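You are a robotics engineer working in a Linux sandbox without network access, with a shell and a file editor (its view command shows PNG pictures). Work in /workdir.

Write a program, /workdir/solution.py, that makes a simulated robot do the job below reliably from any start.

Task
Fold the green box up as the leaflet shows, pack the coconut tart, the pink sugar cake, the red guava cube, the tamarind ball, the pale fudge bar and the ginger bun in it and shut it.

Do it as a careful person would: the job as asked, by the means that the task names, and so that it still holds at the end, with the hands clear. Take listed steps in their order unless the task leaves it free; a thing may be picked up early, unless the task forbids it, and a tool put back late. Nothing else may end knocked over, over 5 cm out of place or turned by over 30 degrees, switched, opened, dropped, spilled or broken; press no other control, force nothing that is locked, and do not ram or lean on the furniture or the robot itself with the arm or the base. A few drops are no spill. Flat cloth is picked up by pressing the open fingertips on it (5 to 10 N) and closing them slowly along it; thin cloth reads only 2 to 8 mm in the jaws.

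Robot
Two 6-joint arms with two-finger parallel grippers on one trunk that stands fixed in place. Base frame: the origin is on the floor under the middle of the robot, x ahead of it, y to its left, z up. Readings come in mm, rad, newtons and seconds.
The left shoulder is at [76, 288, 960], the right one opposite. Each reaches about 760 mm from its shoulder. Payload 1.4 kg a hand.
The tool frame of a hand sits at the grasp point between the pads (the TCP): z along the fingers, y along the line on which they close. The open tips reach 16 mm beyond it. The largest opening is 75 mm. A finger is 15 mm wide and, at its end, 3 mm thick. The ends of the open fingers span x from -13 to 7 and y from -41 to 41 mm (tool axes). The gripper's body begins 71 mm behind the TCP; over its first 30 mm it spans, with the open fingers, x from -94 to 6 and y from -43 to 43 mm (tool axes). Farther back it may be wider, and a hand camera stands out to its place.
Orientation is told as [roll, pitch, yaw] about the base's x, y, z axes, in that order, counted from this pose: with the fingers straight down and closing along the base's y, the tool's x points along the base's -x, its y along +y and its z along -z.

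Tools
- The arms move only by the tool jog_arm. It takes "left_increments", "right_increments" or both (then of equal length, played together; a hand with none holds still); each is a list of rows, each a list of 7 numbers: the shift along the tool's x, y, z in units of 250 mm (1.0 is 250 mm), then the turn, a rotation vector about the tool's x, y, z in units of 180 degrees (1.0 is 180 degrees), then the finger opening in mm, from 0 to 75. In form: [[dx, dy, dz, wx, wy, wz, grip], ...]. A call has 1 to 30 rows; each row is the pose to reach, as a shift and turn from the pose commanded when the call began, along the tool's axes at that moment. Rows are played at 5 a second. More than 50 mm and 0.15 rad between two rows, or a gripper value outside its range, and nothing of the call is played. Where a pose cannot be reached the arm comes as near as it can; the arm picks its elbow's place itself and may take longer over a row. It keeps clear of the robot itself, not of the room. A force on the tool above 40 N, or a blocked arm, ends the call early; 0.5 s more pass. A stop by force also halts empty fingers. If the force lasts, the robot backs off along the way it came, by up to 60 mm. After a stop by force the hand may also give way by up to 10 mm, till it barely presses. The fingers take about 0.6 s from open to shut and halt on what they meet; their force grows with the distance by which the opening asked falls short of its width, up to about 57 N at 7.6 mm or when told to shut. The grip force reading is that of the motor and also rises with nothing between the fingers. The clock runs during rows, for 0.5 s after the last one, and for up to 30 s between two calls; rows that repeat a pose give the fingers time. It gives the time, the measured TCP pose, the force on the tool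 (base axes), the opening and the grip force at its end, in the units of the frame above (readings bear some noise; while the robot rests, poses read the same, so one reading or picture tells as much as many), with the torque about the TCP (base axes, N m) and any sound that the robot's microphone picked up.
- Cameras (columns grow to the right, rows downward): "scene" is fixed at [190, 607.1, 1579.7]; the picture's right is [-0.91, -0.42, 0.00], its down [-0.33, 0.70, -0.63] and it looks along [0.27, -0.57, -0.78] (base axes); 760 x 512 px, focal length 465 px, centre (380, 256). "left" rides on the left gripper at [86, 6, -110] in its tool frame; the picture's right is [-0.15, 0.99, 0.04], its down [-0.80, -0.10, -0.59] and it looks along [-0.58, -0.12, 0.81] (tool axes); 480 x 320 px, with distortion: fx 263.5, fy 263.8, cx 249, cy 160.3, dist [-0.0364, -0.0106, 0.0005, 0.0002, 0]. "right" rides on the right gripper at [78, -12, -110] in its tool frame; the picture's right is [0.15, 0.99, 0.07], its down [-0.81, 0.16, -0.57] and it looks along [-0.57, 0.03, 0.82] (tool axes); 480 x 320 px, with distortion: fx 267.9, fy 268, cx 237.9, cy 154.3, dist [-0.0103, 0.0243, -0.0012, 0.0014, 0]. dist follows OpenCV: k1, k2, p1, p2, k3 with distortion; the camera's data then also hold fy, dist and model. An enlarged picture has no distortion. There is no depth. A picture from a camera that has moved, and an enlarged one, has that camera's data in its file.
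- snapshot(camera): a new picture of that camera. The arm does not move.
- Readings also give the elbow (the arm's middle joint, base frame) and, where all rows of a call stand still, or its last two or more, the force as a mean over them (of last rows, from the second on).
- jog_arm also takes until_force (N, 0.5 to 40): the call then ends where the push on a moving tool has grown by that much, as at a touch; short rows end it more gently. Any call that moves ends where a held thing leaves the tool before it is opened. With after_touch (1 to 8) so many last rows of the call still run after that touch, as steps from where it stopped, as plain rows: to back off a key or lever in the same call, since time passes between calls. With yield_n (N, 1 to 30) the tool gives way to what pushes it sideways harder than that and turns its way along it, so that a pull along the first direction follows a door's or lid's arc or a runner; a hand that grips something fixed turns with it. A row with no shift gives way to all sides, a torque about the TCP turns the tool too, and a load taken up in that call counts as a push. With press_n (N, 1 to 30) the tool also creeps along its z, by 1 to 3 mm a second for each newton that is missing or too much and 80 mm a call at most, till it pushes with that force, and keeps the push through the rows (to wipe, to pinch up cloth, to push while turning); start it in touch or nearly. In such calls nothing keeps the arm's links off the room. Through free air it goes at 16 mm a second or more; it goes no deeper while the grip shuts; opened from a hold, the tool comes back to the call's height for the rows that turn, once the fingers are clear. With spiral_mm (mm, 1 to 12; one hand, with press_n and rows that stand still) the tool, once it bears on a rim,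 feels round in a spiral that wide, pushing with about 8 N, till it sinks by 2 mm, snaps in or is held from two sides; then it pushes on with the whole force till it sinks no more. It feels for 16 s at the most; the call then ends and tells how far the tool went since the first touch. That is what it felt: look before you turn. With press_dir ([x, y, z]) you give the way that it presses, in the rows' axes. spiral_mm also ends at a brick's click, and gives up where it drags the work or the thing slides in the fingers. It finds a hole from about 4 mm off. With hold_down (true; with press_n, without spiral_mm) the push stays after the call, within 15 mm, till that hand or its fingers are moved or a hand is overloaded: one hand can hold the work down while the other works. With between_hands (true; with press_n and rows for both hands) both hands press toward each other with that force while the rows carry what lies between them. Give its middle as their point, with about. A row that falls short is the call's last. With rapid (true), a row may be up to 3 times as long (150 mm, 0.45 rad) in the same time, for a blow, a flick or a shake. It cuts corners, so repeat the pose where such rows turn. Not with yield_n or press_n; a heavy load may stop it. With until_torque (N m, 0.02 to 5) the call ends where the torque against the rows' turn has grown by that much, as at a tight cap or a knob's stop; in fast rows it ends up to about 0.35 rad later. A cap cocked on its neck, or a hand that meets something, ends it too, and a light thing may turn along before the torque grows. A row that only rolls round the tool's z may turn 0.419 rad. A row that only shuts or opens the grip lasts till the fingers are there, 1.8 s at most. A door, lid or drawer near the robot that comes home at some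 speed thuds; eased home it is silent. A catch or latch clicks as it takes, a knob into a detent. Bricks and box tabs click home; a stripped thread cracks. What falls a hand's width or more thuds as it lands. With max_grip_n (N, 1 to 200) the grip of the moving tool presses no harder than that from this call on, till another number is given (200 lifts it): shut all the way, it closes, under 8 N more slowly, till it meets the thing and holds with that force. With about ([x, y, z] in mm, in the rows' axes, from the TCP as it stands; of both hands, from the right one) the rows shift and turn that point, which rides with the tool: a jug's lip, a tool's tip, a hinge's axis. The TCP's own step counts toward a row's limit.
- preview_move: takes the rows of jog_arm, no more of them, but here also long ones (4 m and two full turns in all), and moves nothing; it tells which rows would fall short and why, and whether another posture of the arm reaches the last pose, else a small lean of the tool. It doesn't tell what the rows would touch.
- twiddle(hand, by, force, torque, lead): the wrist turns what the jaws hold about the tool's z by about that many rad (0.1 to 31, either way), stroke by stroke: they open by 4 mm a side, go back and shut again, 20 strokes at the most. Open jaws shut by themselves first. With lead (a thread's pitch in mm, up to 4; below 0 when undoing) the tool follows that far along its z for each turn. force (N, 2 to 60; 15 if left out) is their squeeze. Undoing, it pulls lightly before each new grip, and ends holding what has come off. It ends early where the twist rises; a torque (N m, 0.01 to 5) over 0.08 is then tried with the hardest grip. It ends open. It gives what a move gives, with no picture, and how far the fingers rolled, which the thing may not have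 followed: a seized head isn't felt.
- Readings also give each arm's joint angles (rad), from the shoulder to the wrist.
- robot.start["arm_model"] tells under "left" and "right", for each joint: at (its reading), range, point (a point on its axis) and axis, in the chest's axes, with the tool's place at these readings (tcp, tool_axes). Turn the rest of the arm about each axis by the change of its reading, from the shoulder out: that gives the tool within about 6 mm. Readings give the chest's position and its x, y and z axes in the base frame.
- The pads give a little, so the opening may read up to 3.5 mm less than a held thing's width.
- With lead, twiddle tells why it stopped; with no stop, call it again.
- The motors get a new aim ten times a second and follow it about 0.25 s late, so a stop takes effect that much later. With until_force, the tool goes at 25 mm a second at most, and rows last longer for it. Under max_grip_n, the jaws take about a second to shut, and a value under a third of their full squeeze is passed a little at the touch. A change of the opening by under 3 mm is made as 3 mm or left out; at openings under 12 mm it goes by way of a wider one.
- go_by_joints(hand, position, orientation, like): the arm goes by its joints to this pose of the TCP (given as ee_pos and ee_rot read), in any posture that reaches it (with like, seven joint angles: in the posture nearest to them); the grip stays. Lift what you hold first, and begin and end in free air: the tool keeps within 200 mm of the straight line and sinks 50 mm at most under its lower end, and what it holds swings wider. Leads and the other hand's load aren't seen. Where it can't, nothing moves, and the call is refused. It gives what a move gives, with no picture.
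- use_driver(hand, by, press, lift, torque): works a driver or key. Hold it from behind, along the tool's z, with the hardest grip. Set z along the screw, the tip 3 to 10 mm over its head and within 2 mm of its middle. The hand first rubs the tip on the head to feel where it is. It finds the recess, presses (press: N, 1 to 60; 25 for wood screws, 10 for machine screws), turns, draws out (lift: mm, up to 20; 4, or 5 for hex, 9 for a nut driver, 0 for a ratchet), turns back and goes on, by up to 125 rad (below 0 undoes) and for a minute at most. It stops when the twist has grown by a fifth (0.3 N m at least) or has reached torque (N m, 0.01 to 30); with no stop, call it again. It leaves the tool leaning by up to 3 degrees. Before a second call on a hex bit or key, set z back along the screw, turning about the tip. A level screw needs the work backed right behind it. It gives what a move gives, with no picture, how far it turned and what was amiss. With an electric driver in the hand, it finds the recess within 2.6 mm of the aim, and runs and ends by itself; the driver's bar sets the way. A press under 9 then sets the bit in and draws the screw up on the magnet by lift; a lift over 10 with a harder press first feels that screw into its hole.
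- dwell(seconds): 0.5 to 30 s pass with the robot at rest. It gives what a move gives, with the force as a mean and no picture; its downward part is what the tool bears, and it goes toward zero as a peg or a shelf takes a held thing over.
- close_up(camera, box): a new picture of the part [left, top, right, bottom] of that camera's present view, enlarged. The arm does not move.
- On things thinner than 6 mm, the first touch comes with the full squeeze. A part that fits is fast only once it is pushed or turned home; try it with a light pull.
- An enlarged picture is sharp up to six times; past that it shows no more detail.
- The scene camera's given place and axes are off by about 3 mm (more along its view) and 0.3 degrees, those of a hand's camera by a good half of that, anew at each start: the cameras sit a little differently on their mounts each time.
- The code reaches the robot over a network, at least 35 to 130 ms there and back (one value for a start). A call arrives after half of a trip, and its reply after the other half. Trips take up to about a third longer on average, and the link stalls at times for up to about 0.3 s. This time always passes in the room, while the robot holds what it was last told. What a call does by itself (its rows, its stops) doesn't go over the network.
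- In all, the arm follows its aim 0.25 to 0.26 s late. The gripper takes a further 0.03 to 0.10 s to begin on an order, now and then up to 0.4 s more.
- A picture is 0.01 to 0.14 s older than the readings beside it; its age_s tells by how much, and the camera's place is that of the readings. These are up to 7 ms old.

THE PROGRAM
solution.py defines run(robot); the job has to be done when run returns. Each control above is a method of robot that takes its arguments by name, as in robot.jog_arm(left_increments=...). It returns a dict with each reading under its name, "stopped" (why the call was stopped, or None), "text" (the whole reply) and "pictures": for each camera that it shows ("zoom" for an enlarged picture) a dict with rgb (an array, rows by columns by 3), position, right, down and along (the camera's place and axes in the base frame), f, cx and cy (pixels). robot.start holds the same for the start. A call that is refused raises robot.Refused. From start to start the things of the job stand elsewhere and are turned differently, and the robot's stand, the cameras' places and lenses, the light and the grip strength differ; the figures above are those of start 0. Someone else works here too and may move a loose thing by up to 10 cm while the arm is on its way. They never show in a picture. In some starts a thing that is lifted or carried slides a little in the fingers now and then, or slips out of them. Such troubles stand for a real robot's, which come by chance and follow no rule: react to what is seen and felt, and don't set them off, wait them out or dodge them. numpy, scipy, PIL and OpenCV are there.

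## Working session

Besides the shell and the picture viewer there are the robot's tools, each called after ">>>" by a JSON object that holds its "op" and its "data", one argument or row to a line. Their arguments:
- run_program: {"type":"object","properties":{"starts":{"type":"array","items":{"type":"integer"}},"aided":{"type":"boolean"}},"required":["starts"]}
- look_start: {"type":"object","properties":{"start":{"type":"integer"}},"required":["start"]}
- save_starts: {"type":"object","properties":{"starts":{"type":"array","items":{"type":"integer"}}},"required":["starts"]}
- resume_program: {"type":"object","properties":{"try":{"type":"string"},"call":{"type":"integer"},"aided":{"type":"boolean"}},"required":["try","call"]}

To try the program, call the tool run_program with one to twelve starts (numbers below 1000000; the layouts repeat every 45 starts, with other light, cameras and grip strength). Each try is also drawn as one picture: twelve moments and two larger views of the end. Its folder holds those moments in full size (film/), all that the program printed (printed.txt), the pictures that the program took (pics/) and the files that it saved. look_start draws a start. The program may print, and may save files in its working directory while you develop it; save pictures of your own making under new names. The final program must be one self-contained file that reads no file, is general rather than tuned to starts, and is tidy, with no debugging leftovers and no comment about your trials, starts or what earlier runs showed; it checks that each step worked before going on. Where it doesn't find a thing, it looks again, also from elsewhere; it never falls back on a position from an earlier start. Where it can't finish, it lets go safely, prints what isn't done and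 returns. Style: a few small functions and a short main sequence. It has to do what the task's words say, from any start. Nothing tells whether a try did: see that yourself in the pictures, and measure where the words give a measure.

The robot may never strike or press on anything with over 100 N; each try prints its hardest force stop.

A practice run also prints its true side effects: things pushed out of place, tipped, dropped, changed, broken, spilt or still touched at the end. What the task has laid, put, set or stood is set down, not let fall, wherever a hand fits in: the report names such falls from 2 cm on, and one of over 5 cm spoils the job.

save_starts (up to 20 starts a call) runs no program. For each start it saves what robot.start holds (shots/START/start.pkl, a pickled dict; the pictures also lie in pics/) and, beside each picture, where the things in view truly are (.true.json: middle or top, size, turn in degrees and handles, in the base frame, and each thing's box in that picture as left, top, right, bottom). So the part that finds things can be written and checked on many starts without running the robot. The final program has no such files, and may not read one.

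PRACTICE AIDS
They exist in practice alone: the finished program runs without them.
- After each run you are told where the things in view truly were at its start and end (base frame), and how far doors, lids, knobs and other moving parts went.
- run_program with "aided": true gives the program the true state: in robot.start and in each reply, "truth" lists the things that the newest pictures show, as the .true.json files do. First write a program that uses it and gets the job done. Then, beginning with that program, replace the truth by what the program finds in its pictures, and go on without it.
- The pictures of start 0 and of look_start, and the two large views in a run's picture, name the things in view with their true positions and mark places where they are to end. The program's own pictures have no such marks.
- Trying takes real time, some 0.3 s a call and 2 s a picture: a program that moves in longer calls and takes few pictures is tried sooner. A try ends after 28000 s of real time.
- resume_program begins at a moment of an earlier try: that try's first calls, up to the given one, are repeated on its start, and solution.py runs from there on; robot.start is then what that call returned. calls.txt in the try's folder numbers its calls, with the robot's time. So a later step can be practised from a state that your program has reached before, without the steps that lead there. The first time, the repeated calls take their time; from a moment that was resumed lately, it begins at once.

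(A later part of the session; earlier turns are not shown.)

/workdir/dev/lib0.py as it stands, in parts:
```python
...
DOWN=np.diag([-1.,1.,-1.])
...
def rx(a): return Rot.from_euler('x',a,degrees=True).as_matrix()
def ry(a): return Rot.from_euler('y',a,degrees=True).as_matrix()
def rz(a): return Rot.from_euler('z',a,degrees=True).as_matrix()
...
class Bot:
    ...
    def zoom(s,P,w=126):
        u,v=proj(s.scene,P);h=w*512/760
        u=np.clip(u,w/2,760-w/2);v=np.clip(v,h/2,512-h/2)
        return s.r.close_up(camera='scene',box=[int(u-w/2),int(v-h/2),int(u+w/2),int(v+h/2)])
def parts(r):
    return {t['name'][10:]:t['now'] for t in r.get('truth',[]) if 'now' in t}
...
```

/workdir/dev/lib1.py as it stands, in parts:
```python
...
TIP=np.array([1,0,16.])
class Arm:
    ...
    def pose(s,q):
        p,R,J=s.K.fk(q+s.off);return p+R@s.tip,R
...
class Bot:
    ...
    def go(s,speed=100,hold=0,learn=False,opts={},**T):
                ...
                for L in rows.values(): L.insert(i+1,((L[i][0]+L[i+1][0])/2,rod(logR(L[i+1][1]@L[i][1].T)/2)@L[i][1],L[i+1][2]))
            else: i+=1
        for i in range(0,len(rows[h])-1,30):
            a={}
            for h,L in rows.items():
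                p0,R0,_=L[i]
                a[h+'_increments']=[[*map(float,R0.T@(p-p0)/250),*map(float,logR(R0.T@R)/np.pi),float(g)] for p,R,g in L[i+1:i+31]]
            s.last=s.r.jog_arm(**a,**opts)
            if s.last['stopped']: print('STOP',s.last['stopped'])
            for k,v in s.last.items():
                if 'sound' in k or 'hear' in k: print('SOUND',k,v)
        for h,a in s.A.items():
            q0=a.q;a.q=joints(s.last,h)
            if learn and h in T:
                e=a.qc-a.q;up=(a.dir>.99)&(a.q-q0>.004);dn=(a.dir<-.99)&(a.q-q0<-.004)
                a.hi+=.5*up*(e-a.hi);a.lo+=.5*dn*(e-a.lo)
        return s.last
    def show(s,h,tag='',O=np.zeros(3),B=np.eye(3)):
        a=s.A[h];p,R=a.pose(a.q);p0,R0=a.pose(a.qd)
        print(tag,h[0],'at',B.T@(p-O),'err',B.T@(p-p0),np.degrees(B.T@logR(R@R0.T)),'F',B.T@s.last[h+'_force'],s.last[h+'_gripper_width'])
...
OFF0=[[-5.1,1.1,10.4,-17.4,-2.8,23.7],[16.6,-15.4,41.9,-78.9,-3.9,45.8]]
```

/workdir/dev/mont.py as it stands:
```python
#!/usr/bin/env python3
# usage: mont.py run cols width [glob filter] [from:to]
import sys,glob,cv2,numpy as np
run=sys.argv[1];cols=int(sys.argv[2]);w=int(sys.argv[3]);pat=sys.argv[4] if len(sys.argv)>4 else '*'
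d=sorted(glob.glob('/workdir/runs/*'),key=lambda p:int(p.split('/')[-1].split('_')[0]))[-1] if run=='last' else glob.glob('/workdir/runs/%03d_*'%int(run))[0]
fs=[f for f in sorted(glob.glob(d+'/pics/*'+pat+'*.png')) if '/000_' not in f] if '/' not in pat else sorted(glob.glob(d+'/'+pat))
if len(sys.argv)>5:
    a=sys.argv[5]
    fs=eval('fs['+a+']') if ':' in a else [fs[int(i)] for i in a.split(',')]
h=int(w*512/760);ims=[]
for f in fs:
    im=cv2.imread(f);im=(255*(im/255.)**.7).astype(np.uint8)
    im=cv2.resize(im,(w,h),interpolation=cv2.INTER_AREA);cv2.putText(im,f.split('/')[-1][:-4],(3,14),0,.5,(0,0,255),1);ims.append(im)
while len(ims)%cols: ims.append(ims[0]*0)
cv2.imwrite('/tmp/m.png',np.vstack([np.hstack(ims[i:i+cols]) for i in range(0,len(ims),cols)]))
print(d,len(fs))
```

View /tmp/m.png

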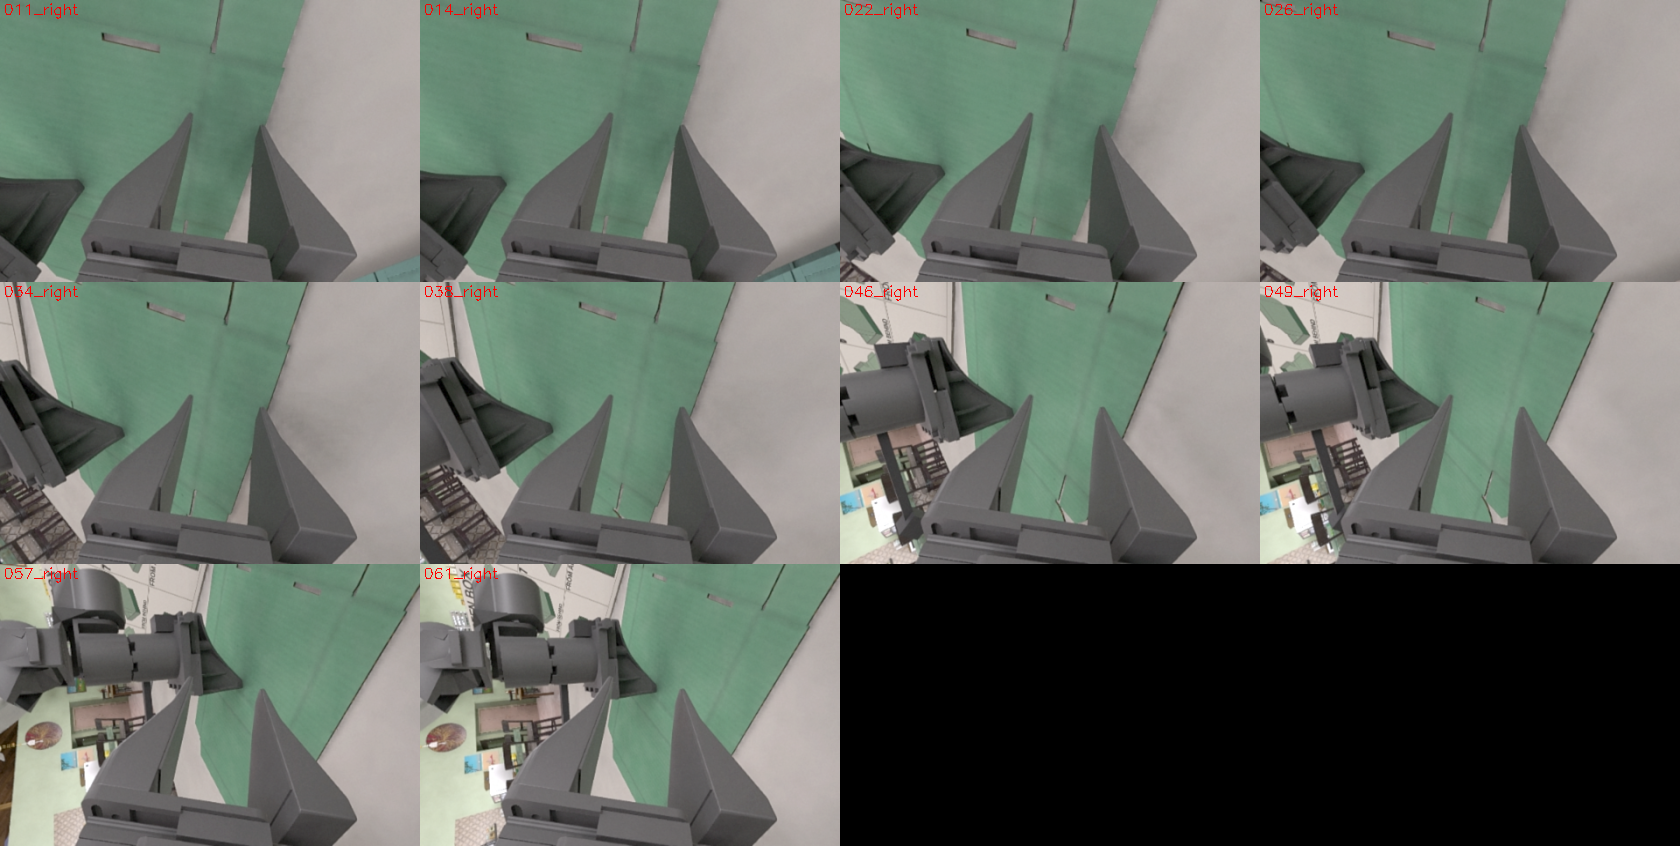

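```bash
cd /workdir; cat > solution.py <<'E'
import sys,os
sys.path.insert(0,'/workdir/dev')
from lib1 import *
def run(robot):
    b=Bot(robot,OFF0)
    B=rz(19.1);O=np.array([428,93,736.3])
    W=lambda x,y,z:O+B@np.array([x,y,z])
    a=b.A['left']
    def st(tag,pic=True):
        r=robot.close_up(camera='left',box=[250,110,340,170]) if pic else b.last
        print(tag,B.T@(a.pose(a.q)[0]-O),B.T@b.last['left_force'],{k:v for k,v in parts(r).items() if abs(v)>0})
        return parts(r).get('right side',0)
    RR=rz(45)@ry(-10)@DOWN
    a.tip=TIP+[0,20,0]
    b.go(left=(W(160,60,150),B@rz(-90)@DOWN,40),learn=True)
    b.go(right=[(W(-40,-50,100),RR,0),(W(-40,-50,3),RR)],learn=True)
    b.go(right=(None,None,None,(0,0,-18)),hold=3)
    for phi in(8,25):
        RL=B@ry(phi)@rz(-90)@DOWN
        b.go(left=(W(160,60,60),RL,40),learn=True)
        b.go(left=(W(160,60,5),RL),learn=True)
        for x,z,fx,fz in[(158,0,0,-4),(149,0,4,-4),(149,0,8,-4),(149,0,12,-4),(149,0,12,-1),(149,1,12,-1),(149,3,12,0),(148,7,10,0),(145,16,3,0)]:
            b.go(left=(W(x,60,z),RL,40,B@[-fx,0,fz]),speed=15);ang=st((phi,z,fx,fz),z<16)
        if ang>10:
            for x,z in[(134,22),(124,25),(110,28),(150,28),(95,28),(150,28)]:
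                b.go(left=(W(x,60,z),RL,40),speed=25);st((x,z))
            break
E
```

```text
(no output)
```

>>> {"op": "run_program", "data": {
  "starts": [0],
  "aided": true
}}

```text
start 0: the program ran to its end; ended at 59 s after 42 calls; force stops 0; side effects: sweet box is still touched; sweet box right side is still touched; picture: runs/009_start0/film.png
truly, at the start (base frame, mm): green box middle [428.0, 93.0, 738.0], turned 19.0 degrees; coconut tart middle [664.0, -187.0, 751.0], turned -24.0 degrees; green box inside top [427.0, 95.0, 739.0], turned 19.0 degrees; pink sugar cake middle [620.0, -255.0, 752.0], turned -53.0 degrees; red guava cube middle [514.0, -202.0, 752.0], turned 165.0 degrees; tamarind ball middle [566.0, -325.0, 753.0], turned 88.0 degrees; pale fudge bar middle [590.0, -146.0, 750.0], turned -166.0 degrees; ginger bun middle [499.0, -278.0, 752.0], turned 173.0 degrees; green box left side middle [307.0, 51.0, 738.0], turned to 0.0 degrees (shut 90.0, open 0.0); green box left back ear middle [273.0, 149.0, 738.0], turned to 0.0 degrees (shut 90.0, open 0.0); green box left front ear middle [341.0, -48.0, 738.0], turned to 0.0 degrees (shut 90.0, open 0.0); green box back wall middle [394.0, 191.0, 738.0], turned to -0.0 degrees (shut 90.0, open 0.0); green box front wall middle [462.0, -4.0, 738.0], turned to -0.0 degrees (shut 90.0, open 0.0); green box wall top middle [470.0, -28.0, 738.0], turned to -0.0 degrees (shut 90.0, open 0.0); green box left lid wing middle [249.0, 248.0, 738.0], turned to 0.0 degrees (shut 90.0, open 0.0); green box inner wall middle [478.0, -51.0, 738.0], turned to 0.0 degrees (shut 90.0, open 0.0)
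truly, at the end (base frame, mm): green box middle [428.0, 93.0, 738.0], turned 19.0 degrees; coconut tart middle [664.0, -187.0, 751.0], turned -24.0 degrees; green box inside top [427.0, 95.0, 739.0], turned 19.0 degrees; pink sugar cake middle [620.0, -255.0, 752.0], turned -53.0 degrees; red guava cube middle [514.0, -202.0, 752.0], turned 165.0 degrees; tamarind ball middle [566.0, -325.0, 753.0], turned 88.0 degrees; pale fudge bar middle [590.0, -146.0, 750.0], turned -166.0 degrees; ginger bun middle [499.0, -278.0, 752.0], turned 173.0 degrees; green box right side middle [549.0, 135.0, 738.0], turned to 1.5 degrees (shut 90.0, open 0.0); green box right back ear middle [515.0, 232.0, 738.0], turned to 0.0 degrees (shut 90.0, open 0.0); green box front wall middle [461.0, -4.0, 738.0], turned to 0.0 degrees (shut 90.0, open 0.0); green box wall top middle [470.0, -28.0, 738.0], turned to -0.0 degrees (shut 90.0, open 0.0); green box left front ear middle [341.0, -48.0, 738.0], turned to 0.0 degrees (shut 90.0, open 0.0); green box left side middle [307.0, 51.0, 738.0], turned to 0.0 degrees (shut 90.0, open 0.0); green box inner wall middle [477.0, -51.0, 738.0], turned to -0.0 degrees (shut 90.0, open 0.0); green box right front ear middle [583.0, 35.0, 738.0], turned to 0.0 degrees (shut 90.0, open 0.0)
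truly, parts that move: green box left side turns from 90 (shut) to 0 (open) degrees: 0 at the start, 0 to 0 on the way, 0 at the end; green box left back ear turns from 90 (shut) to 0 (open) degrees: 0 at the start, 0 to 0 on the way, 0 at the end; green box left front ear turns from 90 (shut) to 0 (open) degrees: 0 at the start, 0 to 0 on the way, 0 at the end; green box back wall turns from 90 (shut) to 0 (open) degrees: -0 at the start, -0 to -0 on the way, 0 at the end; green box front wall turns from 90 (shut) to 0 (open) degrees: -0 at the start, -0 to -0 on the way, 0 at the end; green box wall top turns from 90 (shut) to 0 (open) degrees: -0 at the start, -0 to -0 on the way, -0 at the end; green box left lid wing turns from 90 (shut) to 0 (open) degrees: 0 at the start, 0 to 0 on the way, 0 at the end; green box inner wall turns from 90 (shut) to 0 (open) degrees: 0 at the start, 0 to 0 on the way, -0 at the end
  1.5  1.4 -1.1]
IK short left [549.7 198.3 737.2] 44.2 [ 0.2  1.6  0.1  1.5  1.4 -1.1]
IK short left [549.5 198.4 738.3] 48.9 [ 0.2  1.6  0.1  1.5  1.4 -1.1]
IK short left [549.2 198.5 739.3] 53.5 [ 0.2  1.6  0.1  1.5  1.4 -1.1]
(25, 3, 12, 0) [148.1  44.8  -3.1] [-3.1  9.7  8.7] {'right side': 1.0}
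IK short left [565.  194.8 727.5] 3.9 [ 0.2  1.6  0.2  1.5  1.4 -1.1]
IK short left [563.7 195.1 728.7] 9.6 [ 0.2  1.6  0.   1.5  1.4 -1.1]
IK short left [562.4 195.3 729.9] 9.8 [ 0.2  1.6  0.1  1.5  1.4 -1.1]
IK short left [561.1 195.6 731.1] 9.1 [ 0.2  1.6  0.1  1.5  1.4 -1.1]
IK short left [559.8 195.9 732.3] 13.6 [ 0.2  1.6  0.1  1.5  1.4 -1.1]
IK short left [558.5 196.1 733.6] 18.3 [ 0.2  1.6  0.1  1.5  1.4 -1.1]
IK short left [557.3 196.4 734.8] 23.0 [ 0.2  1.6  0.1  1.5  1.4 -1.1]
IK short left [556.  196.6 736. ] 27.7 [ 0.2  1.6  0.1  1.5  1.4 -1.1]
IK short left [554.7 196.9 737.2] 32.5 [ 0.2  1.6  0.1  1.5  1.4 -1.1]
IK short left [553.4 197.1 738.4] 37.2 [ 0.2  1.6  0.1  1.5  1.4 -1.1]
IK short left [552.1 197.4 739.6] 41.9 [ 0.2  1.6  0.1  1.5  1.4 -1.1]
IK short left [550.8 197.6 740.9] 46.6 [ 0.2  1.6  0.1  1.5  1.4 -1.1]
IK short left [549.5 197.9 742.1] 51.3 [ 0.2  1.6  0.1  1.5  1.4 -1.1]
IK short left [548.2 198.1 743.3] 56.1 [ 0.2  1.6  0.1  1.5  1.4 -1.1]
(25, 7, 10, 0) [149.5  21.6  -1.5] [ 3.1 -1.3  0.9] {'right side': 0.8}
IK short left [569.2 193.3 732.1] 1.9 [ 0.2  1.4  0.4  1.4  1.4 -1.1]
IK short left [567.5 193.6 733.6] 20.2 [ 0.2  1.4  0.4  1.4  1.4 -1.1]
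IK short left [565.8 193.8 735. ] 12.3 [ 0.2  1.4  0.4  1.4  1.4 -1.1]
IK short left [564.1 194.1 736.4] 17.1 [ 0.2  1.4  0.4  1.4  1.4 -1.1]
IK short left [562.4 194.4 737.9] 21.9 [ 0.2  1.4  0.4  1.4  1.4 -1.1]
IK short left [560.7 194.7 739.3] 26.8 [ 0.2  1.4  0.4  1.4  1.4 -1.1]
IK short left [559.  194.9 740.8] 31.6 [ 0.2  1.4  0.4  1.4  1.4 -1.1]
IK short left [557.3 195.2 742.2] 36.4 [ 0.2  1.4  0.4  1.4  1.4 -1.1]
IK short left [555.6 195.5 743.6] 41.3 [ 0.2  1.4  0.4  1.4  1.4 -1.1]
IK short left [553.9 195.8 745.1] 46.1 [ 0.2  1.4  0.4  1.4  1.4 -1.1]
IK short left [552.2 196.  746.5] 50.9 [ 0.2  1.4  0.4  1.4  1.4 -1.1]
IK short left [550.5 196.3 748. ] 55.7 [ 0.2  1.4  0.4  1.4  1.4 -1.1]
IK short left [548.8 196.6 749.4] 60.5 [ 0.2  1.4  0.4  1.4  1.4 -1.1]
IK short left [547.1 196.9 750.9] 65.3 [ 0.2  1.4  0.4  1.4  1.4 -1.1]
IK short left [545.4 197.1 752.3] 70.1 [ 0.2  1.4  0.4  1.4  1.4 -1.1]
(25, 16, 3, 0) [149.   35.1   3. ] [ 3.6 -1.3 -3.6] {'right side': 1.5}
```

```bash
cd /workdir; dev/mont.py last 4 380
```

```text
/workdir/runs/009_start0 16
```

View /tmp/m.png

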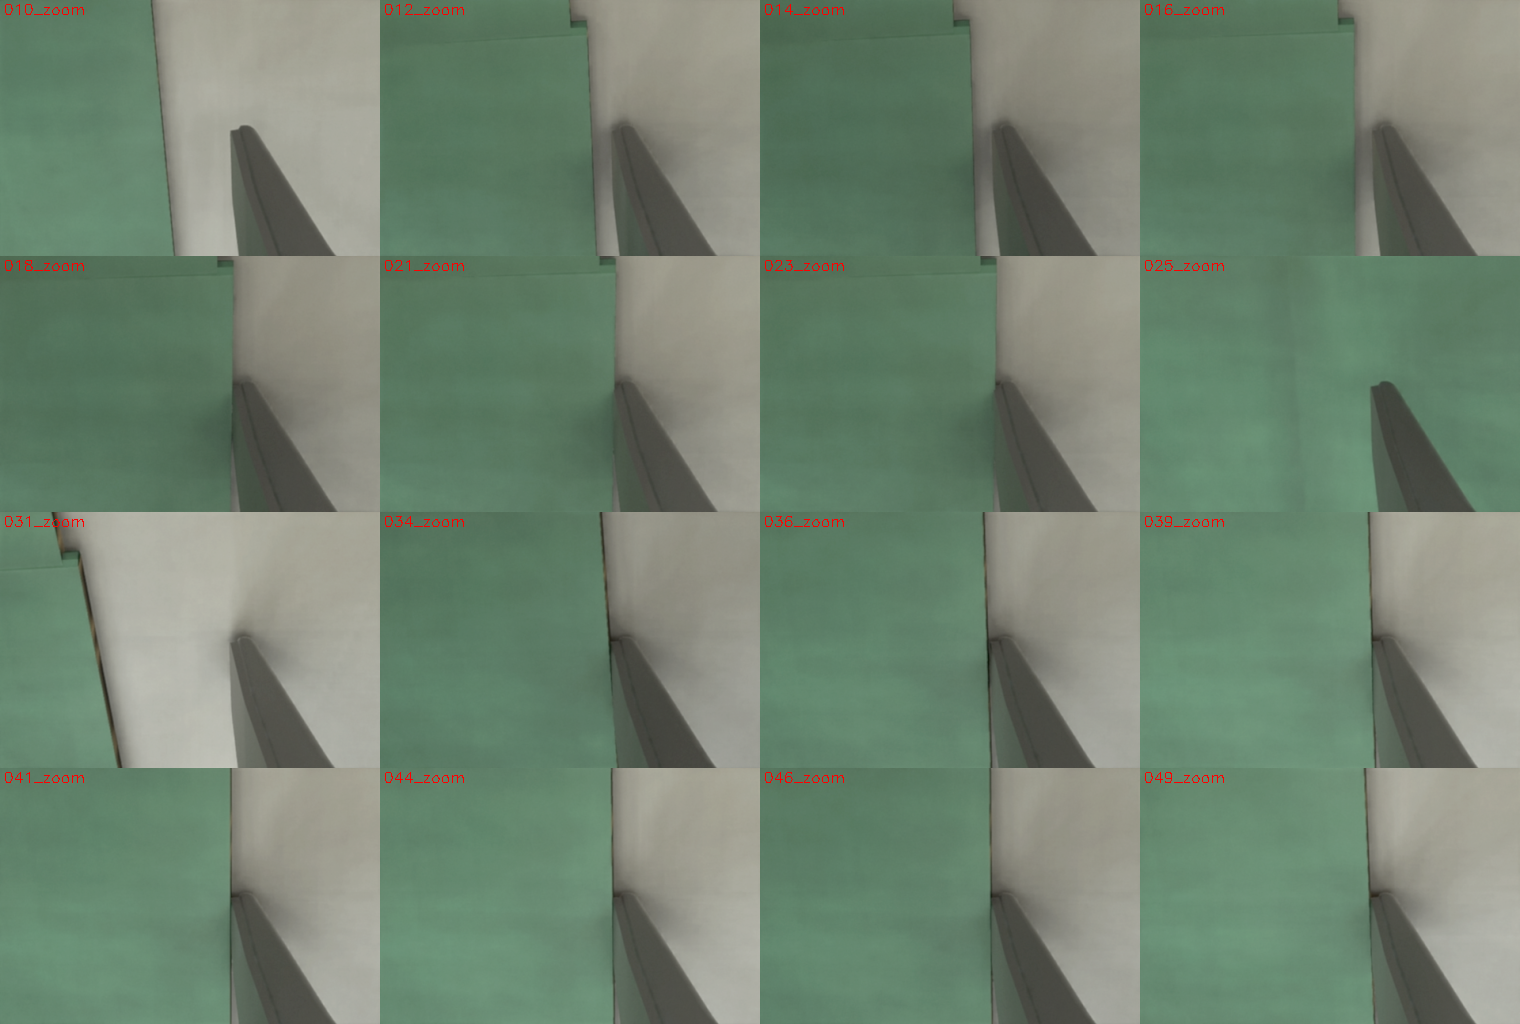

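```bash
cd /workdir; grep -v IK runs/009*/printed.txt
```

```text
(8, 0, 0, -4) [158.8  56.    6.5] [-1.6  1.2  2. ] {}
(8, 0, 4, -4) [148.6  56.4  -3.2] [-1.3  5.3  5.6] {}
(8, 0, 8, -4) [148.2  55.7  -4.3] [1.1 4.8 7.9] {}
(8, 0, 12, -4) [147.   55.1  -4.7] [ 7.6  3.2 10.5] {}
(8, 0, 12, -1) [145.4  53.6  -4. ] [1.7 6.3 8.5] {}
(8, 1, 12, -1) [145.4  52.9  -3. ] [6.8 4.7 5.4] {}
(8, 3, 12, 0) [145.8  53.3  -2.5] [7.7 3.5 1.2] {}
(8, 7, 10, 0) [117.1  28.2   7.6] [-3.6  2.3  2. ] {'right side': 1.3}
(8, 16, 3, 0) [130.   43.    9.8] [-0.4  0.4 -1.9] {'right side': 1.3}
(25, 0, 0, -4) [166.3  55.1  -3.9] [ 5.8 -1.5 12.8] {'right side': 1.3}
(25, 0, 4, -4) [147.2  48.4  -1.9] [ 8.  -2.6  6.4] {'right side': 1.2}
(25, 0, 8, -4) [149.3  45.8  -2.8] [5.1 1.9 9.4] {'right side': 1.2}
(25, 0, 12, -4) [145.1  46.6  -2.9] [2.2 4.9 7.8] {'right side': 1.1}
(25, 0, 12, -1) [148.6  44.4  -2.7] [7.1 3.4 7.8] {'right side': 1.0}
(25, 1, 12, -1) [145.6  46.4  -1.9] [11.9 -1.1  4. ] {'right side': 1.0}
(25, 3, 12, 0) [148.1  44.8  -3.1] [-3.1  9.7  8.7] {'right side': 1.0}
(25, 7, 10, 0) [149.5  21.6  -1.5] [ 3.1 -1.3  0.9] {'right side': 0.8}
(25, 16, 3, 0) [149.   35.1   3. ] [ 3.6 -1.3 -3.6] {'right side': 1.5}
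```

```bash
cd /workdir; cat > solution.py <<'E'
import sys,os
sys.path.insert(0,'/workdir/dev')
from lib1 import *
def run(robot):
    b=Bot(robot,OFF0)
    B=rz(19.1);O=np.array([428,93,736.3])
    W=lambda x,y,z:O+B@np.array([x,y,z])
    a=b.A['right']
    def st(tag,pic=True):
        r=robot.close_up(camera='right',box=[220,100,370,200]) if pic else b.last
        print(tag,B.T@(a.pose(a.q)[0]-O),B.T@b.last['right_force'],{k:v for k,v in parts(r).items() if abs(v)>0})
        return parts(r).get('left side',0)
    RL=B@rz(-60)@DOWN
    b.go(left=[(W(30,0,100),RL,0),(W(30,0,3),RL)],learn=True)
    b.go(left=(None,None,None,(0,0,-20)),hold=3)
    a.tip=TIP+[0,20,0]
    for phi,N in((6,8),(20,8),(6,14),(20,14),(30,14)):
        RR=B@ry(-phi)@rz(90)@DOWN
        b.go(right=(W(-160,-10,60),RR,40),learn=True)
        b.go(right=(W(-156,-10,5),RR),learn=True)
        b.go(right=[(W(-155,-10,0),RR,40,B@[0,0,-3]),(W(-149,-10,0),RR,40,B@[4,0,-3]),(W(-149,-10,0),RR,40,B@[N,0,-3])],speed=15,hold=2);st((phi,N))
        for an in(3,10,20,35):
            d=np.array([-np.cos(np.radians(an)),0,np.sin(np.radians(an))])
            b.go(right=(W(*(d*42.5+[-106.5,-10,0])),RR,40,-B@d*N),speed=40);ang=st(an)
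            if an>5 and ang<3: break
        if ang>10:
            for x,z in[(-134,22),(-124,25),(-110,28),(-150,28),(-95,28),(-150,28)]:
                b.go(right=(W(x,-10,z),RR,40),speed=25);st((x,z))
            break
E
```

```text
(no output)
```

>>> {"op": "run_program", "data": {
  "starts": [0],
  "aided": true
}}

```text
start 0: the program ran to its end; ended at 46 s after 42 calls; force stops 3, the hardest at 57 N; side effects: the hand isn't clear of sweet box; picture: runs/010_start0/film.png
truly, at the start (base frame, mm): green box middle [428.0, 93.0, 738.0], turned 19.0 degrees; coconut tart middle [664.0, -187.0, 751.0], turned -24.0 degrees; green box inside top [427.0, 95.0, 739.0], turned 19.0 degrees; pink sugar cake middle [620.0, -255.0, 752.0], turned -53.0 degrees; red guava cube middle [514.0, -202.0, 752.0], turned 165.0 degrees; tamarind ball middle [566.0, -325.0, 753.0], turned 88.0 degrees; pale fudge bar middle [590.0, -146.0, 750.0], turned -166.0 degrees; ginger bun middle [499.0, -278.0, 752.0], turned 173.0 degrees; green box left side middle [307.0, 51.0, 738.0], turned to 0.0 degrees (shut 90.0, open 0.0); green box left back ear middle [273.0, 149.0, 738.0], turned to 0.0 degrees (shut 90.0, open 0.0); green box left front ear middle [341.0, -48.0, 738.0], turned to 0.0 degrees (shut 90.0, open 0.0); green box back wall middle [394.0, 191.0, 738.0], turned to -0.0 degrees (shut 90.0, open 0.0); green box front wall middle [462.0, -4.0, 738.0], turned to -0.0 degrees (shut 90.0, open 0.0); green box wall top middle [470.0, -28.0, 738.0], turned to -0.0 degrees (shut 90.0, open 0.0); green box left lid wing middle [249.0, 248.0, 738.0], turned to 0.0 degrees (shut 90.0, open 0.0); green box inner wall middle [478.0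, -51.0, 738.0], turned to 0.0 degrees (shut 90.0, open 0.0)
truly, at the end (base frame, mm): green box middle [432.0, 92.0, 738.0], turned 21.0 degrees; coconut tart middle [664.0, -187.0, 751.0], turned -24.0 degrees; green box inside top [431.0, 94.0, 739.0], turned 21.0 degrees; pink sugar cake middle [620.0, -255.0, 752.0], turned -53.0 degrees; red guava cube middle [514.0, -202.0, 752.0], turned 165.0 degrees; tamarind ball middle [566.0, -325.0, 753.0], turned 88.0 degrees; ginger bun middle [499.0, -278.0, 752.0], turned 173.0 degrees; green box left front ear middle [350.0, -52.0, 738.0], turned to 0.1 degrees (shut 90.0, open 0.0); green box right side middle [552.0, 138.0, 738.0], turned to 0.0 degrees (shut 90.0, open 0.0); green box back wall middle [395.0, 189.0, 738.0], turned to -0.0 degrees (shut 90.0, open 0.0); green box front wall middle [469.0, -4.0, 738.0], turned to 0.0 degrees (shut 90.0, open 0.0); green box left side middle [312.0, 46.0, 738.0], turned to 0.0 degrees (shut 90.0, open 0.0); green box wall top middle [478.0, -28.0, 738.0], turned to -0.0 degrees (shut 90.0, open 0.0); green box right back ear middle [515.0, 234.0, 738.0], turned to 0.0 degrees (shut 90.0, open 0.0); green box right front ear middle [589.0, 39.0, 738.0], turned to 0.0 degrees (shut 90.0, open 0.0); green box inner wall middle [486.0, -50.0, 738.0], turned to -0.0 degrees (shut 90.0, open 0.0)
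truly, parts that move: green box left side turns from 90 (shut) to 0 (open) degrees: 0 at the start, 0 to 0 on the way, 0 at the end; green box left back ear turns from 90 (shut) to 0 (open) degrees: 0 at the start, 0 to 0 on the way, 0 at the end; green box left front ear turns from 90 (shut) to 0 (open) degrees: 0 at the start, 0 to 0.1 on the way, 0.1 at the end; green box back wall turns from 90 (shut) to 0 (open) degrees: -0 at the start, -0 to -0 on the way, -0 at the end; green box front wall turns from 90 (shut) to 0 (open) degrees: -0 at the start, -0 to -0 on the way, 0 at the end; green box wall top turns from 90 (shut) to 0 (open) degrees: -0 at the start, -0 to -0 on the way, -0 at the end; green box left lid wing turns from 90 (shut) to 0 (open) degrees: 0 at the start, 0 to 0 on the way, 0 at the end; green box inner wall turns from 90 (shut) to 0 (open) degrees: 0 at the start, 0 to 0 on the way, -0 at the end
(6, 8) [-229.9 -109.7   -1.1] [-9.9 12.7 35. ] {}
3 [-137.3 -111.1   57.7] [-0.5  0.1 -1.4] {}
10 [-138.7 -112.8   58.1] [-0.7  0.5 -3.3] {}
STOP stopped in row 6 (right hand): the force on the tool passed its limit at 57 N (the readings are from after the stop); the commanded pose is now the measured one
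(20, 8) [-175.2 -124.5   -0.9] [-3.   8.7 20.1] {}
3 [-136.5 -130.2   61.4] [-0.9 -0.1 -2.2] {}
10 [-141.1 -134.    61.9] [-0.5  1.4 -3.1] {}
(6, 14) [-151.5  -78.3   -0.5] [-9.3  3.4 11.5] {'left front ear': 0.1}
3 [-89.3 -86.8  56.7] [-0.1 -0.1 -2.2] {'left front ear': 0.1}
10 [-94.9 -90.5  56. ] [-1.8 -0.7 -1.8] {'left front ear': 0.1}
STOP stopped in row 6 (right hand): the force on the tool passed its limit at 51 N (the readings are from after the stop); the commanded pose is now the measured one
(20, 14) [-150.1 -111.5    9.4] [-4.2 -1.4  1.3] {'left front ear': 0.1}
3 [-90.2 -72.   65.8] [-0.5  0.4 -3.3] {'left front ear': 0.1}
10 [-95.4 -77.   65.7] [ 0.6  0.5 -2.3] {'left front ear': 0.1}
(30, 14) [-178.7 -138.5   -1.4] [-11.7  15.8  29.4] {'left front ear': 0.1}
STOP stopped in row 4 (right hand): the force on the tool passed its limit at 40 N (the readings are from after the stop); the commanded pose is now the measured one
3 [-160.2 -143.5    2.6] [ 2.2 -0.  -0.7] {'left front ear': 0.1}
10 [-163.2 -142.4    2. ] [ 3.2  2.3 -0.7] {'left front ear': 0.1}
```

```bash
cd /workdir; dev/mont.py last 5 320
```

```text
/workdir/runs/010_start0 15
```

View /tmp/m.png

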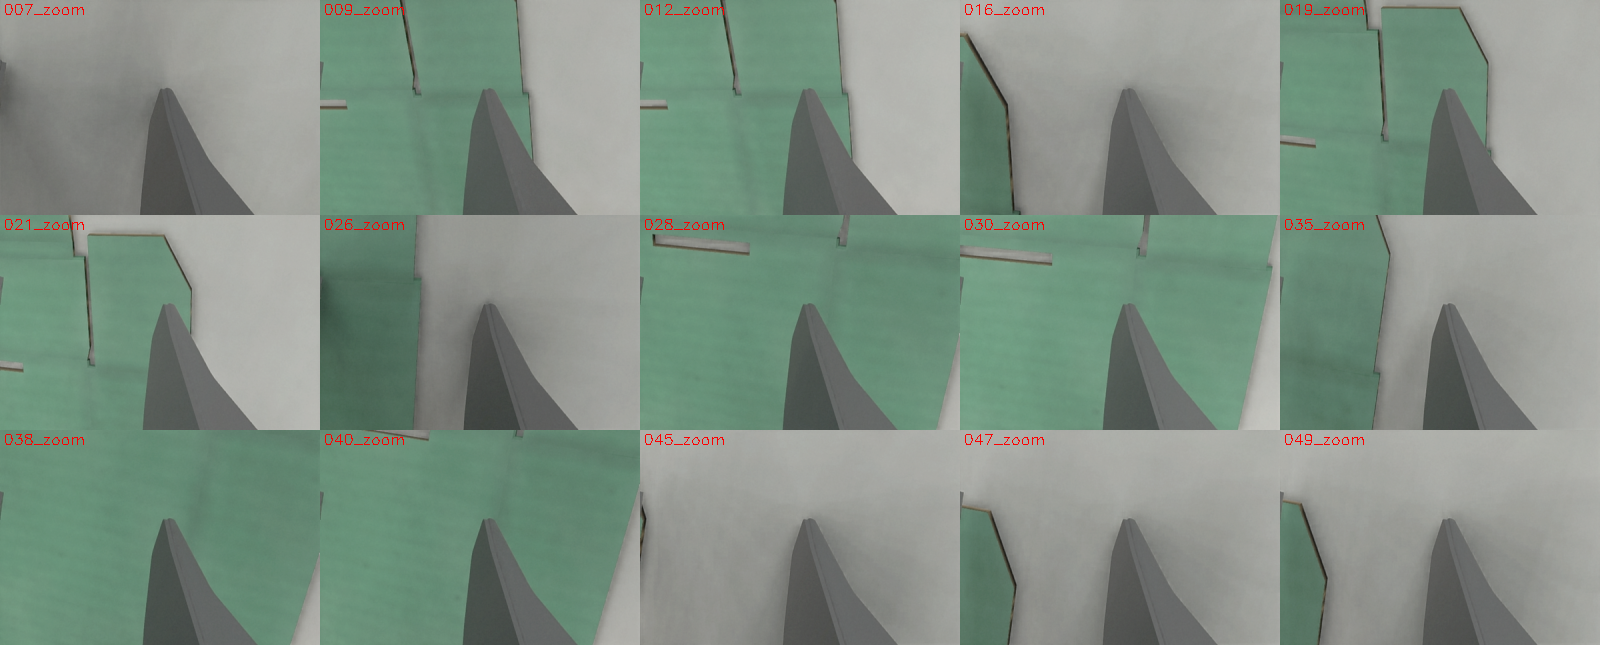

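```bash
cd /workdir; python3 - <<'E'
s=open('dev/lib1.py').read()
s=s.replace("""            if s.last['stopped']: print('STOP',s.last['stopped'])
            for k,v in s.last.items():
                if 'sound' in k or 'hear' in k: print('SOUND',k,v)
""","""            for l in s.last['text'].split('\\n'):
                if not l.startswith(('t:','left_','right_','chest','left joints al','right joints al')): print('>>',l)
""")
open('dev/lib1.py','w').write(s)
E
sed -i 's/W(30,0,/W(0,65,/g; s/-10,/-40,/g' solution.py
python3 - <<'E'
s=open('/workdir/solution.py').read()
s+='''
    b.go(right=(W(-160,-100,100),B@rz(90)@DOWN,40),learn=True)
    b.go(left=[(W(0,65,50),RL,0),(W(30,0,50),RL)],learn=True)
    for y in range(-80,1,20):
        b.go(right=(W(-160,y,100),B@rz(90)@DOWN,40));b.show('right',y,O,B)
    b.zoom(W(0,0,100),400)
'''
open('/workdir/solution.py','w').write(s)
E
```

```text
(no output)
```

>>> {"op": "run_program", "data": {
  "starts": [0],
  "aided": true
}}

```text
start 0: the program ran to its end; ended at 50 s after 50 calls; force stops 0; side effects: none; picture: runs/011_start0/film.png
truly, at the start (base frame, mm): green box middle [428.0, 93.0, 738.0], turned 19.0 degrees; coconut tart middle [664.0, -187.0, 751.0], turned -24.0 degrees; green box inside top [427.0, 95.0, 739.0], turned 19.0 degrees; pink sugar cake middle [620.0, -255.0, 752.0], turned -53.0 degrees; red guava cube middle [514.0, -202.0, 752.0], turned 165.0 degrees; tamarind ball middle [566.0, -325.0, 753.0], turned 88.0 degrees; pale fudge bar middle [590.0, -146.0, 750.0], turned -166.0 degrees; ginger bun middle [499.0, -278.0, 752.0], turned 173.0 degrees; green box left side middle [307.0, 51.0, 738.0], turned to 0.0 degrees (shut 90.0, open 0.0); green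 box left back ear middle [273.0, 149.0, 738.0], turned to 0.0 degrees (shut 90.0, open 0.0); green box left front ear middle [341.0, -48.0, 738.0], turned to 0.0 degrees (shut 90.0, open 0.0); green box back wall middle [394.0, 191.0, 738.0], turned to -0.0 degrees (shut 90.0, open 0.0); green box front wall middle [462.0, -4.0, 738.0], turned to -0.0 degrees (shut 90.0, open 0.0); green box wall top middle [470.0, -28.0, 738.0], turned to -0.0 degrees (shut 90.0, open 0.0); green box left lid wing middle [249.0, 248.0, 738.0], turned to 0.0 degrees (shut 90.0, open 0.0); green box inner wall middle [478.0, -51.0, 738.0], turned to 0.0 degrees (shut 90.0, open 0.0)
truly, at the end (base frame, mm): green box middle [428.0, 94.0, 738.0], turned 19.0 degrees; green box inside top [427.0, 95.0, 739.0], turned 19.0 degrees; pink sugar cake middle [620.0, -255.0, 752.0], turned -53.0 degrees; red guava cube middle [514.0, -202.0, 752.0], turned 165.0 degrees; tamarind ball middle [566.0, -325.0, 753.0], turned 88.0 degrees; ginger bun middle [499.0, -278.0, 752.0], turned 173.0 degrees; green box left front ear middle [341.0, -48.0, 738.0], turned to 0.0 degrees (shut 90.0, open 0.0); green box left side middle [307.0, 51.0, 738.0], turned to 0.1 degrees (shut 90.0, open 0.0); green box right side middle [549.0, 136.0, 738.0], turned to 0.0 degrees (shut 90.0, open 0.0); green box front wall middle [462.0, -4.0, 738.0], turned to 0.0 degrees (shut 90.0, open 0.0); green box back wall middle [394.0, 191.0, 738.0], turned to 0.0 degrees (shut 90.0, open 0.0); green box wall top middle [470.0, -27.0, 738.0], turned to -0.0 degrees (shut 90.0, open 0.0); green box right back ear middle [515.0, 233.0, 738.0], turned to 0.0 degrees (shut 90.0, open 0.0); green box right front ear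 middle [583.0, 36.0, 738.0], turned to -0.0 degrees (shut 90.0, open 0.0); green box inner wall middle [478.0, -50.0, 738.0], turned to -0.0 degrees (shut 90.0, open 0.0); green box left back ear middle [273.0, 148.0, 738.0], turned to 0.1 degrees (shut 90.0, open 0.0)
truly, parts that move: green box left side turns from 90 (shut) to 0 (open) degrees: 0 at the start, 0 to 0.1 on the way, 0.1 at the end; green box left back ear turns from 90 (shut) to 0 (open) degrees: 0 at the start, 0 to 0.1 on the way, 0.1 at the end; green box left front ear turns from 90 (shut) to 0 (open) degrees: 0 at the start, 0 to 0 on the way, 0 at the end; green box back wall turns from 90 (shut) to 0 (open) degrees: -0 at the start, -0 to -0 on the way, 0 at the end; green box front wall turns from 90 (shut) to 0 (open) degrees: -0 at the start, -0 to -0 on the way, 0 at the end; green box wall top turns from 90 (shut) to 0 (open) degrees: -0 at the start, -0 to -0 on the way, -0 at the end; green box left lid wing turns from 90 (shut) to 0 (open) degrees: 0 at the start, 0 to 0 on the way, 0 at the end; green box inner wall turns from 90 (shut) to 0 (open) degrees: 0 at the start, 0 to 0 on the way, -0 at the end
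>> right hand out of reach, approached as far as the arm can: row 6 (row 6: the arm would meet the other arm; short by 4.0 mm and 0.017 rad)
(6, 8) [-141.2  -42.4    1.5] [-7.5 -3.3  0.7] {}
>> right hand out of reach, approached as far as the arm can: row 1 (row 1: the arm would meet the other arm; short by 30.0 mm and 0.052 rad)
3 [-140.9  -43.5    1.7] [-8.4 -3.2  0.8] {}
10 [-140.8  -44.4    1.5] [-4.9 -0.8 -0.2] {}
(20, 8) [-173.8  -48.8   -0.7] [-15.9  -0.7  18.5] {}
3 [-129.6  -46.8    6.9] [-0.2 -1.8 -1.6] {}
10 [-124.4  -43.8    9.2] [ 0.3 -0.7 -2.7] {}
>> right hand out of reach, approached as far as the arm can: row 7 (row 7: the arm would meet the other arm; short by 29.0 mm and 0.087 rad)
(6, 14) [-141.1  -44.1   -0.7] [-9.2 -1.9  3.6] {'left back ear': 0.1}
>> right hand out of reach, approached as far as the arm can: row 1 (row 1: the arm would meet the other arm; short by 29.0 mm and 0.052 rad)
3 [-141.   -44.1   -0.7] [-8.5 -1.8  3.1] {'left back ear': 0.1}
10 [-141.5  -44.4   -0.6] [-9.1 -2.6  3.4] {'left back ear': 0.1}
(20, 14) [-187.7  -38.5   -0.8] [-16.2   2.   19.7] {'left side': 0.1, 'left back ear': 0.1}
3 [-126.   -49.3    7.2] [ 0.  -1.2 -2.3] {'left side': 0.1, 'left back ear': 0.1}
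10 [-124.   -48.7    8.4] [ 0.3 -0.6 -3.7] {'left side': 0.1, 'left back ear': 0.1}
(30, 14) [-182.3  -47.3   -0.3] [-19.2   1.   24.3] {'left side': 0.1, 'left back ear': 0.1}
3 [-131.5  -42.5   12.3] [ 1.2  0.3 -3.2] {'left side': 0.1, 'left back ear': 0.1}
10 [-129.   -40.7   16.6] [ 1.9  1.7 -3.6] {'left side': 0.1, 'left back ear': 0.1}
-80 r at [-174.5  -84.8   82.6] err [-14.5  -4.8 -17.4] [-0.5  6.1  1.7] F [-4.8 -3.7 -0.3] 38.7
-60 r at [-174.2  -65.3   82.8] err [-14.2  -5.3 -17.2] [-0.6  5.9  2. ] F [-6.8 -5.4  0.5] 38.7
>> right hand out of reach, approached as far as the arm can: row 2 (row 2: the arm would meet the other arm; short by 8.0 mm and 0.0 rad)
-40 r at [-173.3  -54.7   84. ] err [-13.3 -14.7 -16. ] [-0.6  5.9  1.7] F [-5.9 -4.5 -0.4] 38.7
>> right hand out of reach, approached as far as the arm can: row 1 (row 1: the arm would meet the other arm; short by 10.0 mm and 0.0 rad)
-20 r at [-174.   -55.1   83.4] err [-14.  -35.1 -16.6] [-0.7  6.   1.6] F [-6.9 -4.8  0.2] 38.7
>> right hand out of reach, approached as far as the arm can: row 1 (row 1: the arm would meet the other arm; short by 9.0 mm and 0.0 rad)
0 r at [-174.   -55.1   83.4] err [-14.  -55.1 -16.6] [-0.7  6.   1.6] F [-6.3 -5.4 -0.9] 38.7
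```

```bash
cd /workdir; head -c 1500 runs/011*/printed.txt; dev/mont.py last 5 320
```

```text
>> right hand out of reach, approached as far as the arm can: row 6 (row 6: the arm would meet the other arm; short by 4.0 mm and 0.017 rad)
(6, 8) [-141.2  -42.4    1.5] [-7.5 -3.3  0.7] {}
>> right hand out of reach, approached as far as the arm can: row 1 (row 1: the arm would meet the other arm; short by 30.0 mm and 0.052 rad)
3 [-140.9  -43.5    1.7] [-8.4 -3.2  0.8] {}
10 [-140.8  -44.4    1.5] [-4.9 -0.8 -0.2] {}
(20, 8) [-173.8  -48.8   -0.7] [-15.9  -0.7  18.5] {}
3 [-129.6  -46.8    6.9] [-0.2 -1.8 -1.6] {}
10 [-124.4  -43.8    9.2] [ 0.3 -0.7 -2.7] {}
>> right hand out of reach, approached as far as the arm can: row 7 (row 7: the arm would meet the other arm; short by 29.0 mm and 0.087 rad)
(6, 14) [-141.1  -44.1   -0.7] [-9.2 -1.9  3.6] {'left back ear': 0.1}
>> right hand out of reach, approached as far as the arm can: row 1 (row 1: the arm would meet the other arm; short by 29.0 mm and 0.052 rad)
3 [-141.   -44.1   -0.7] [-8.5 -1.8  3.1] {'left back ear': 0.1}
10 [-141.5  -44.4   -0.6] [-9.1 -2.6  3.4] {'left back ear': 0.1}
(20, 14) [-187.7  -38.5   -0.8] [-16.2   2.   19.7] {'left side': 0.1, 'left back ear': 0.1}
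3 [-126.   -49.3    7.2] [ 0.  -1.2 -2.3] {'left side': 0.1, 'left back ear': 0.1}
10 [-124.   -48.7    8.4] [ 0.3 -0.6 -3.7] {'left side': 0.1, 'left back ear': 0.1}
(30, 14) [-182.3  -47.3   -0.3] [-19.2   1.   24.3] {'left side': 0.1, 'left back ear': 0.1}
3 [-131.5  -42.5   12.3] [ 1.2  0.3 -3.2] {'left side': 0.1, 'left back ear': 0.1}
10 [-129./workdir/runs/011_start0 16
```

View /tmp/m.png

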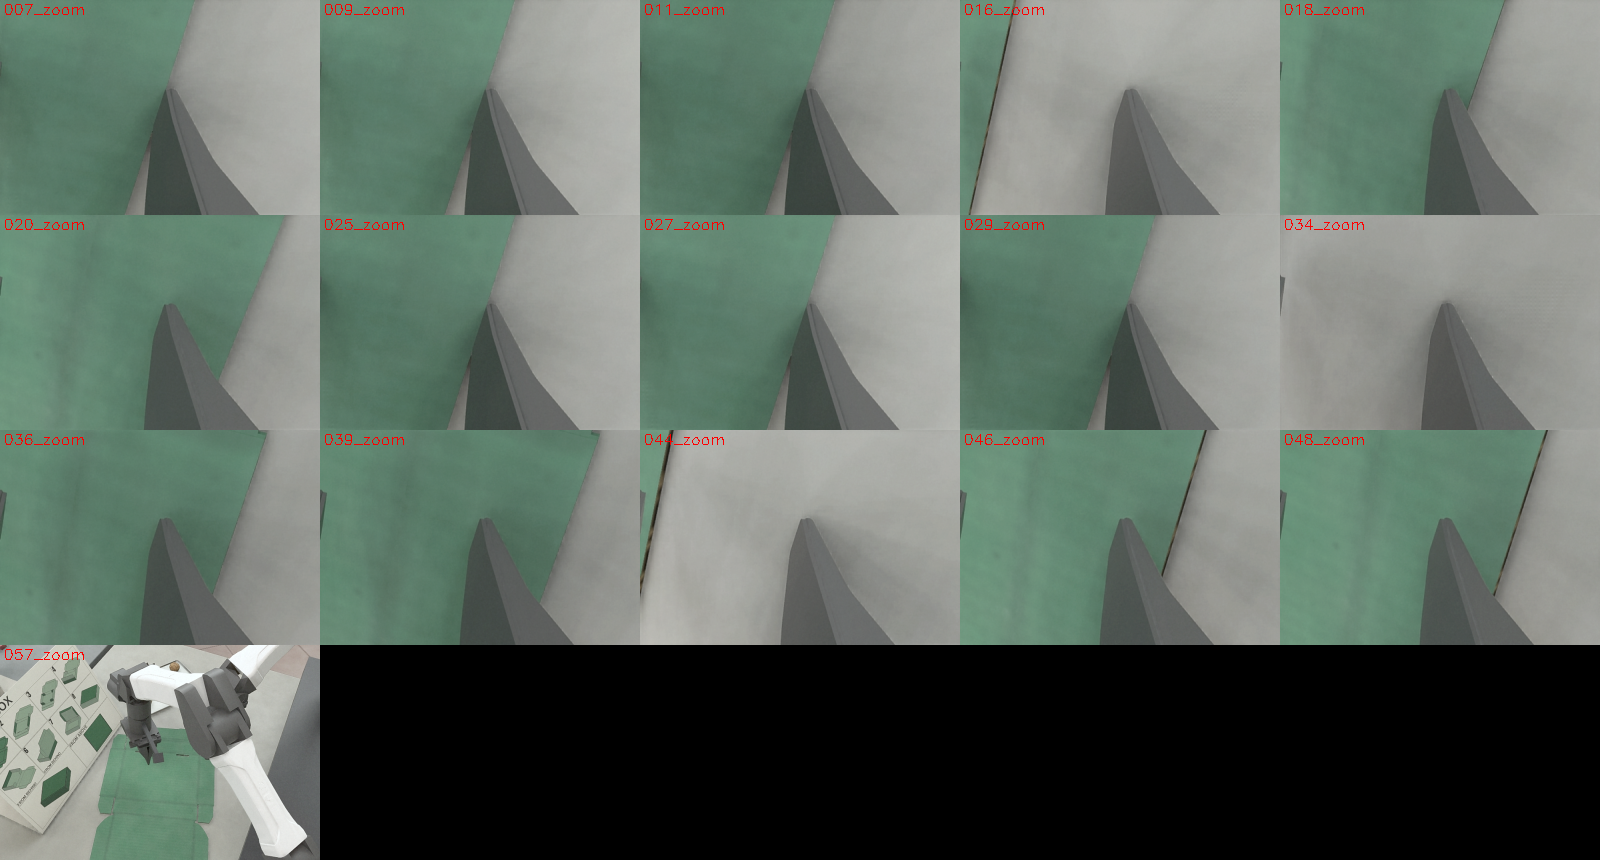

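```bash
cd /workdir; cat > solution.py <<'E'
import sys,os
sys.path.insert(0,'/workdir/dev')
from lib1 import *
def run(robot):
    b=Bot(robot,OFF0)
    B=rz(19.1);O=np.array([428,93,736.3])
    W=lambda x,y,z:O+B@np.array([x,y,z])
    a=b.A['right']
    def st(tag,pic=True):
        r=robot.close_up(camera='right',box=[110,100,260,200]) if pic else b.last
        print(tag,B.T@(a.pose(a.q)[0]-O),B.T@b.last['right_force'],{k:v for k,v in parts(r).items() if abs(v)>0})
        return parts(r).get('front wall',0)
    RL=B@rz(-70)@ry(-20)@DOWN
    b.go(left=[(W(-50,70,100),RL,0),(W(-50,70,3),RL)],learn=True)
    b.go(left=(None,None,None,(0,0,-20)),hold=3)
    a.tip=TIP+[0,-20,0]
    X=-60
    for phi,N in((8,8),(20,8),(8,14)):
        RR=B@rx(phi)@DOWN
        b.go(right=(W(X,-182,90),RR,40),learn=True)
        b.go(right=(W(X,-179,8),RR),learn=True)
        b.go(right=[(W(X,-177,0),RR,40,B@[0,0,-2]),(W(X,-172,0),RR,40,B@[0,4,-2]),(W(X,-172,0),RR,40,B@[0,N,-3])],speed=15,hold=2);st((phi,N))
        for an,fz in((0,-1.5),(1,-1),(2,0),(4,0),(8,0),(15,0),(25,0)):
            d=np.array([0,-np.cos(np.radians(an)),np.sin(np.radians(an))])
            b.go(right=(W(*(d*90.5+[X,-81.5,0])),RR,40,-B@d*N+[0,0,fz]),speed=40);ang=st(an)
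            if an>5 and ang<1: break
        if ang>10:
            for y,z in[(-140,45),(-120,45),(-150,45),(-100,45),(-150,45),(-84,45),(-150,45),(-70,35),(-150,35)]:
                b.go(right=(W(X,y,z),B@rx(55)@DOWN,40),speed=45);st((y,z))
            break
E
for g in egl osmesa; do MUJOCO_GL=$g python3 -c "
import mujoco
m=mujoco.MjModel.from_xml_string('<mujoco><worldbody><geom size=\"1\"/></worldbody></mujoco>');r=mujoco.Renderer(m);print('ok')" 2>&1 | tail -1; done
```

```text
AttributeError: 'NoneType' object has no attribute 'eglQueryString'
AttributeError: 'NoneType' object has no attribute 'glGetError'
```

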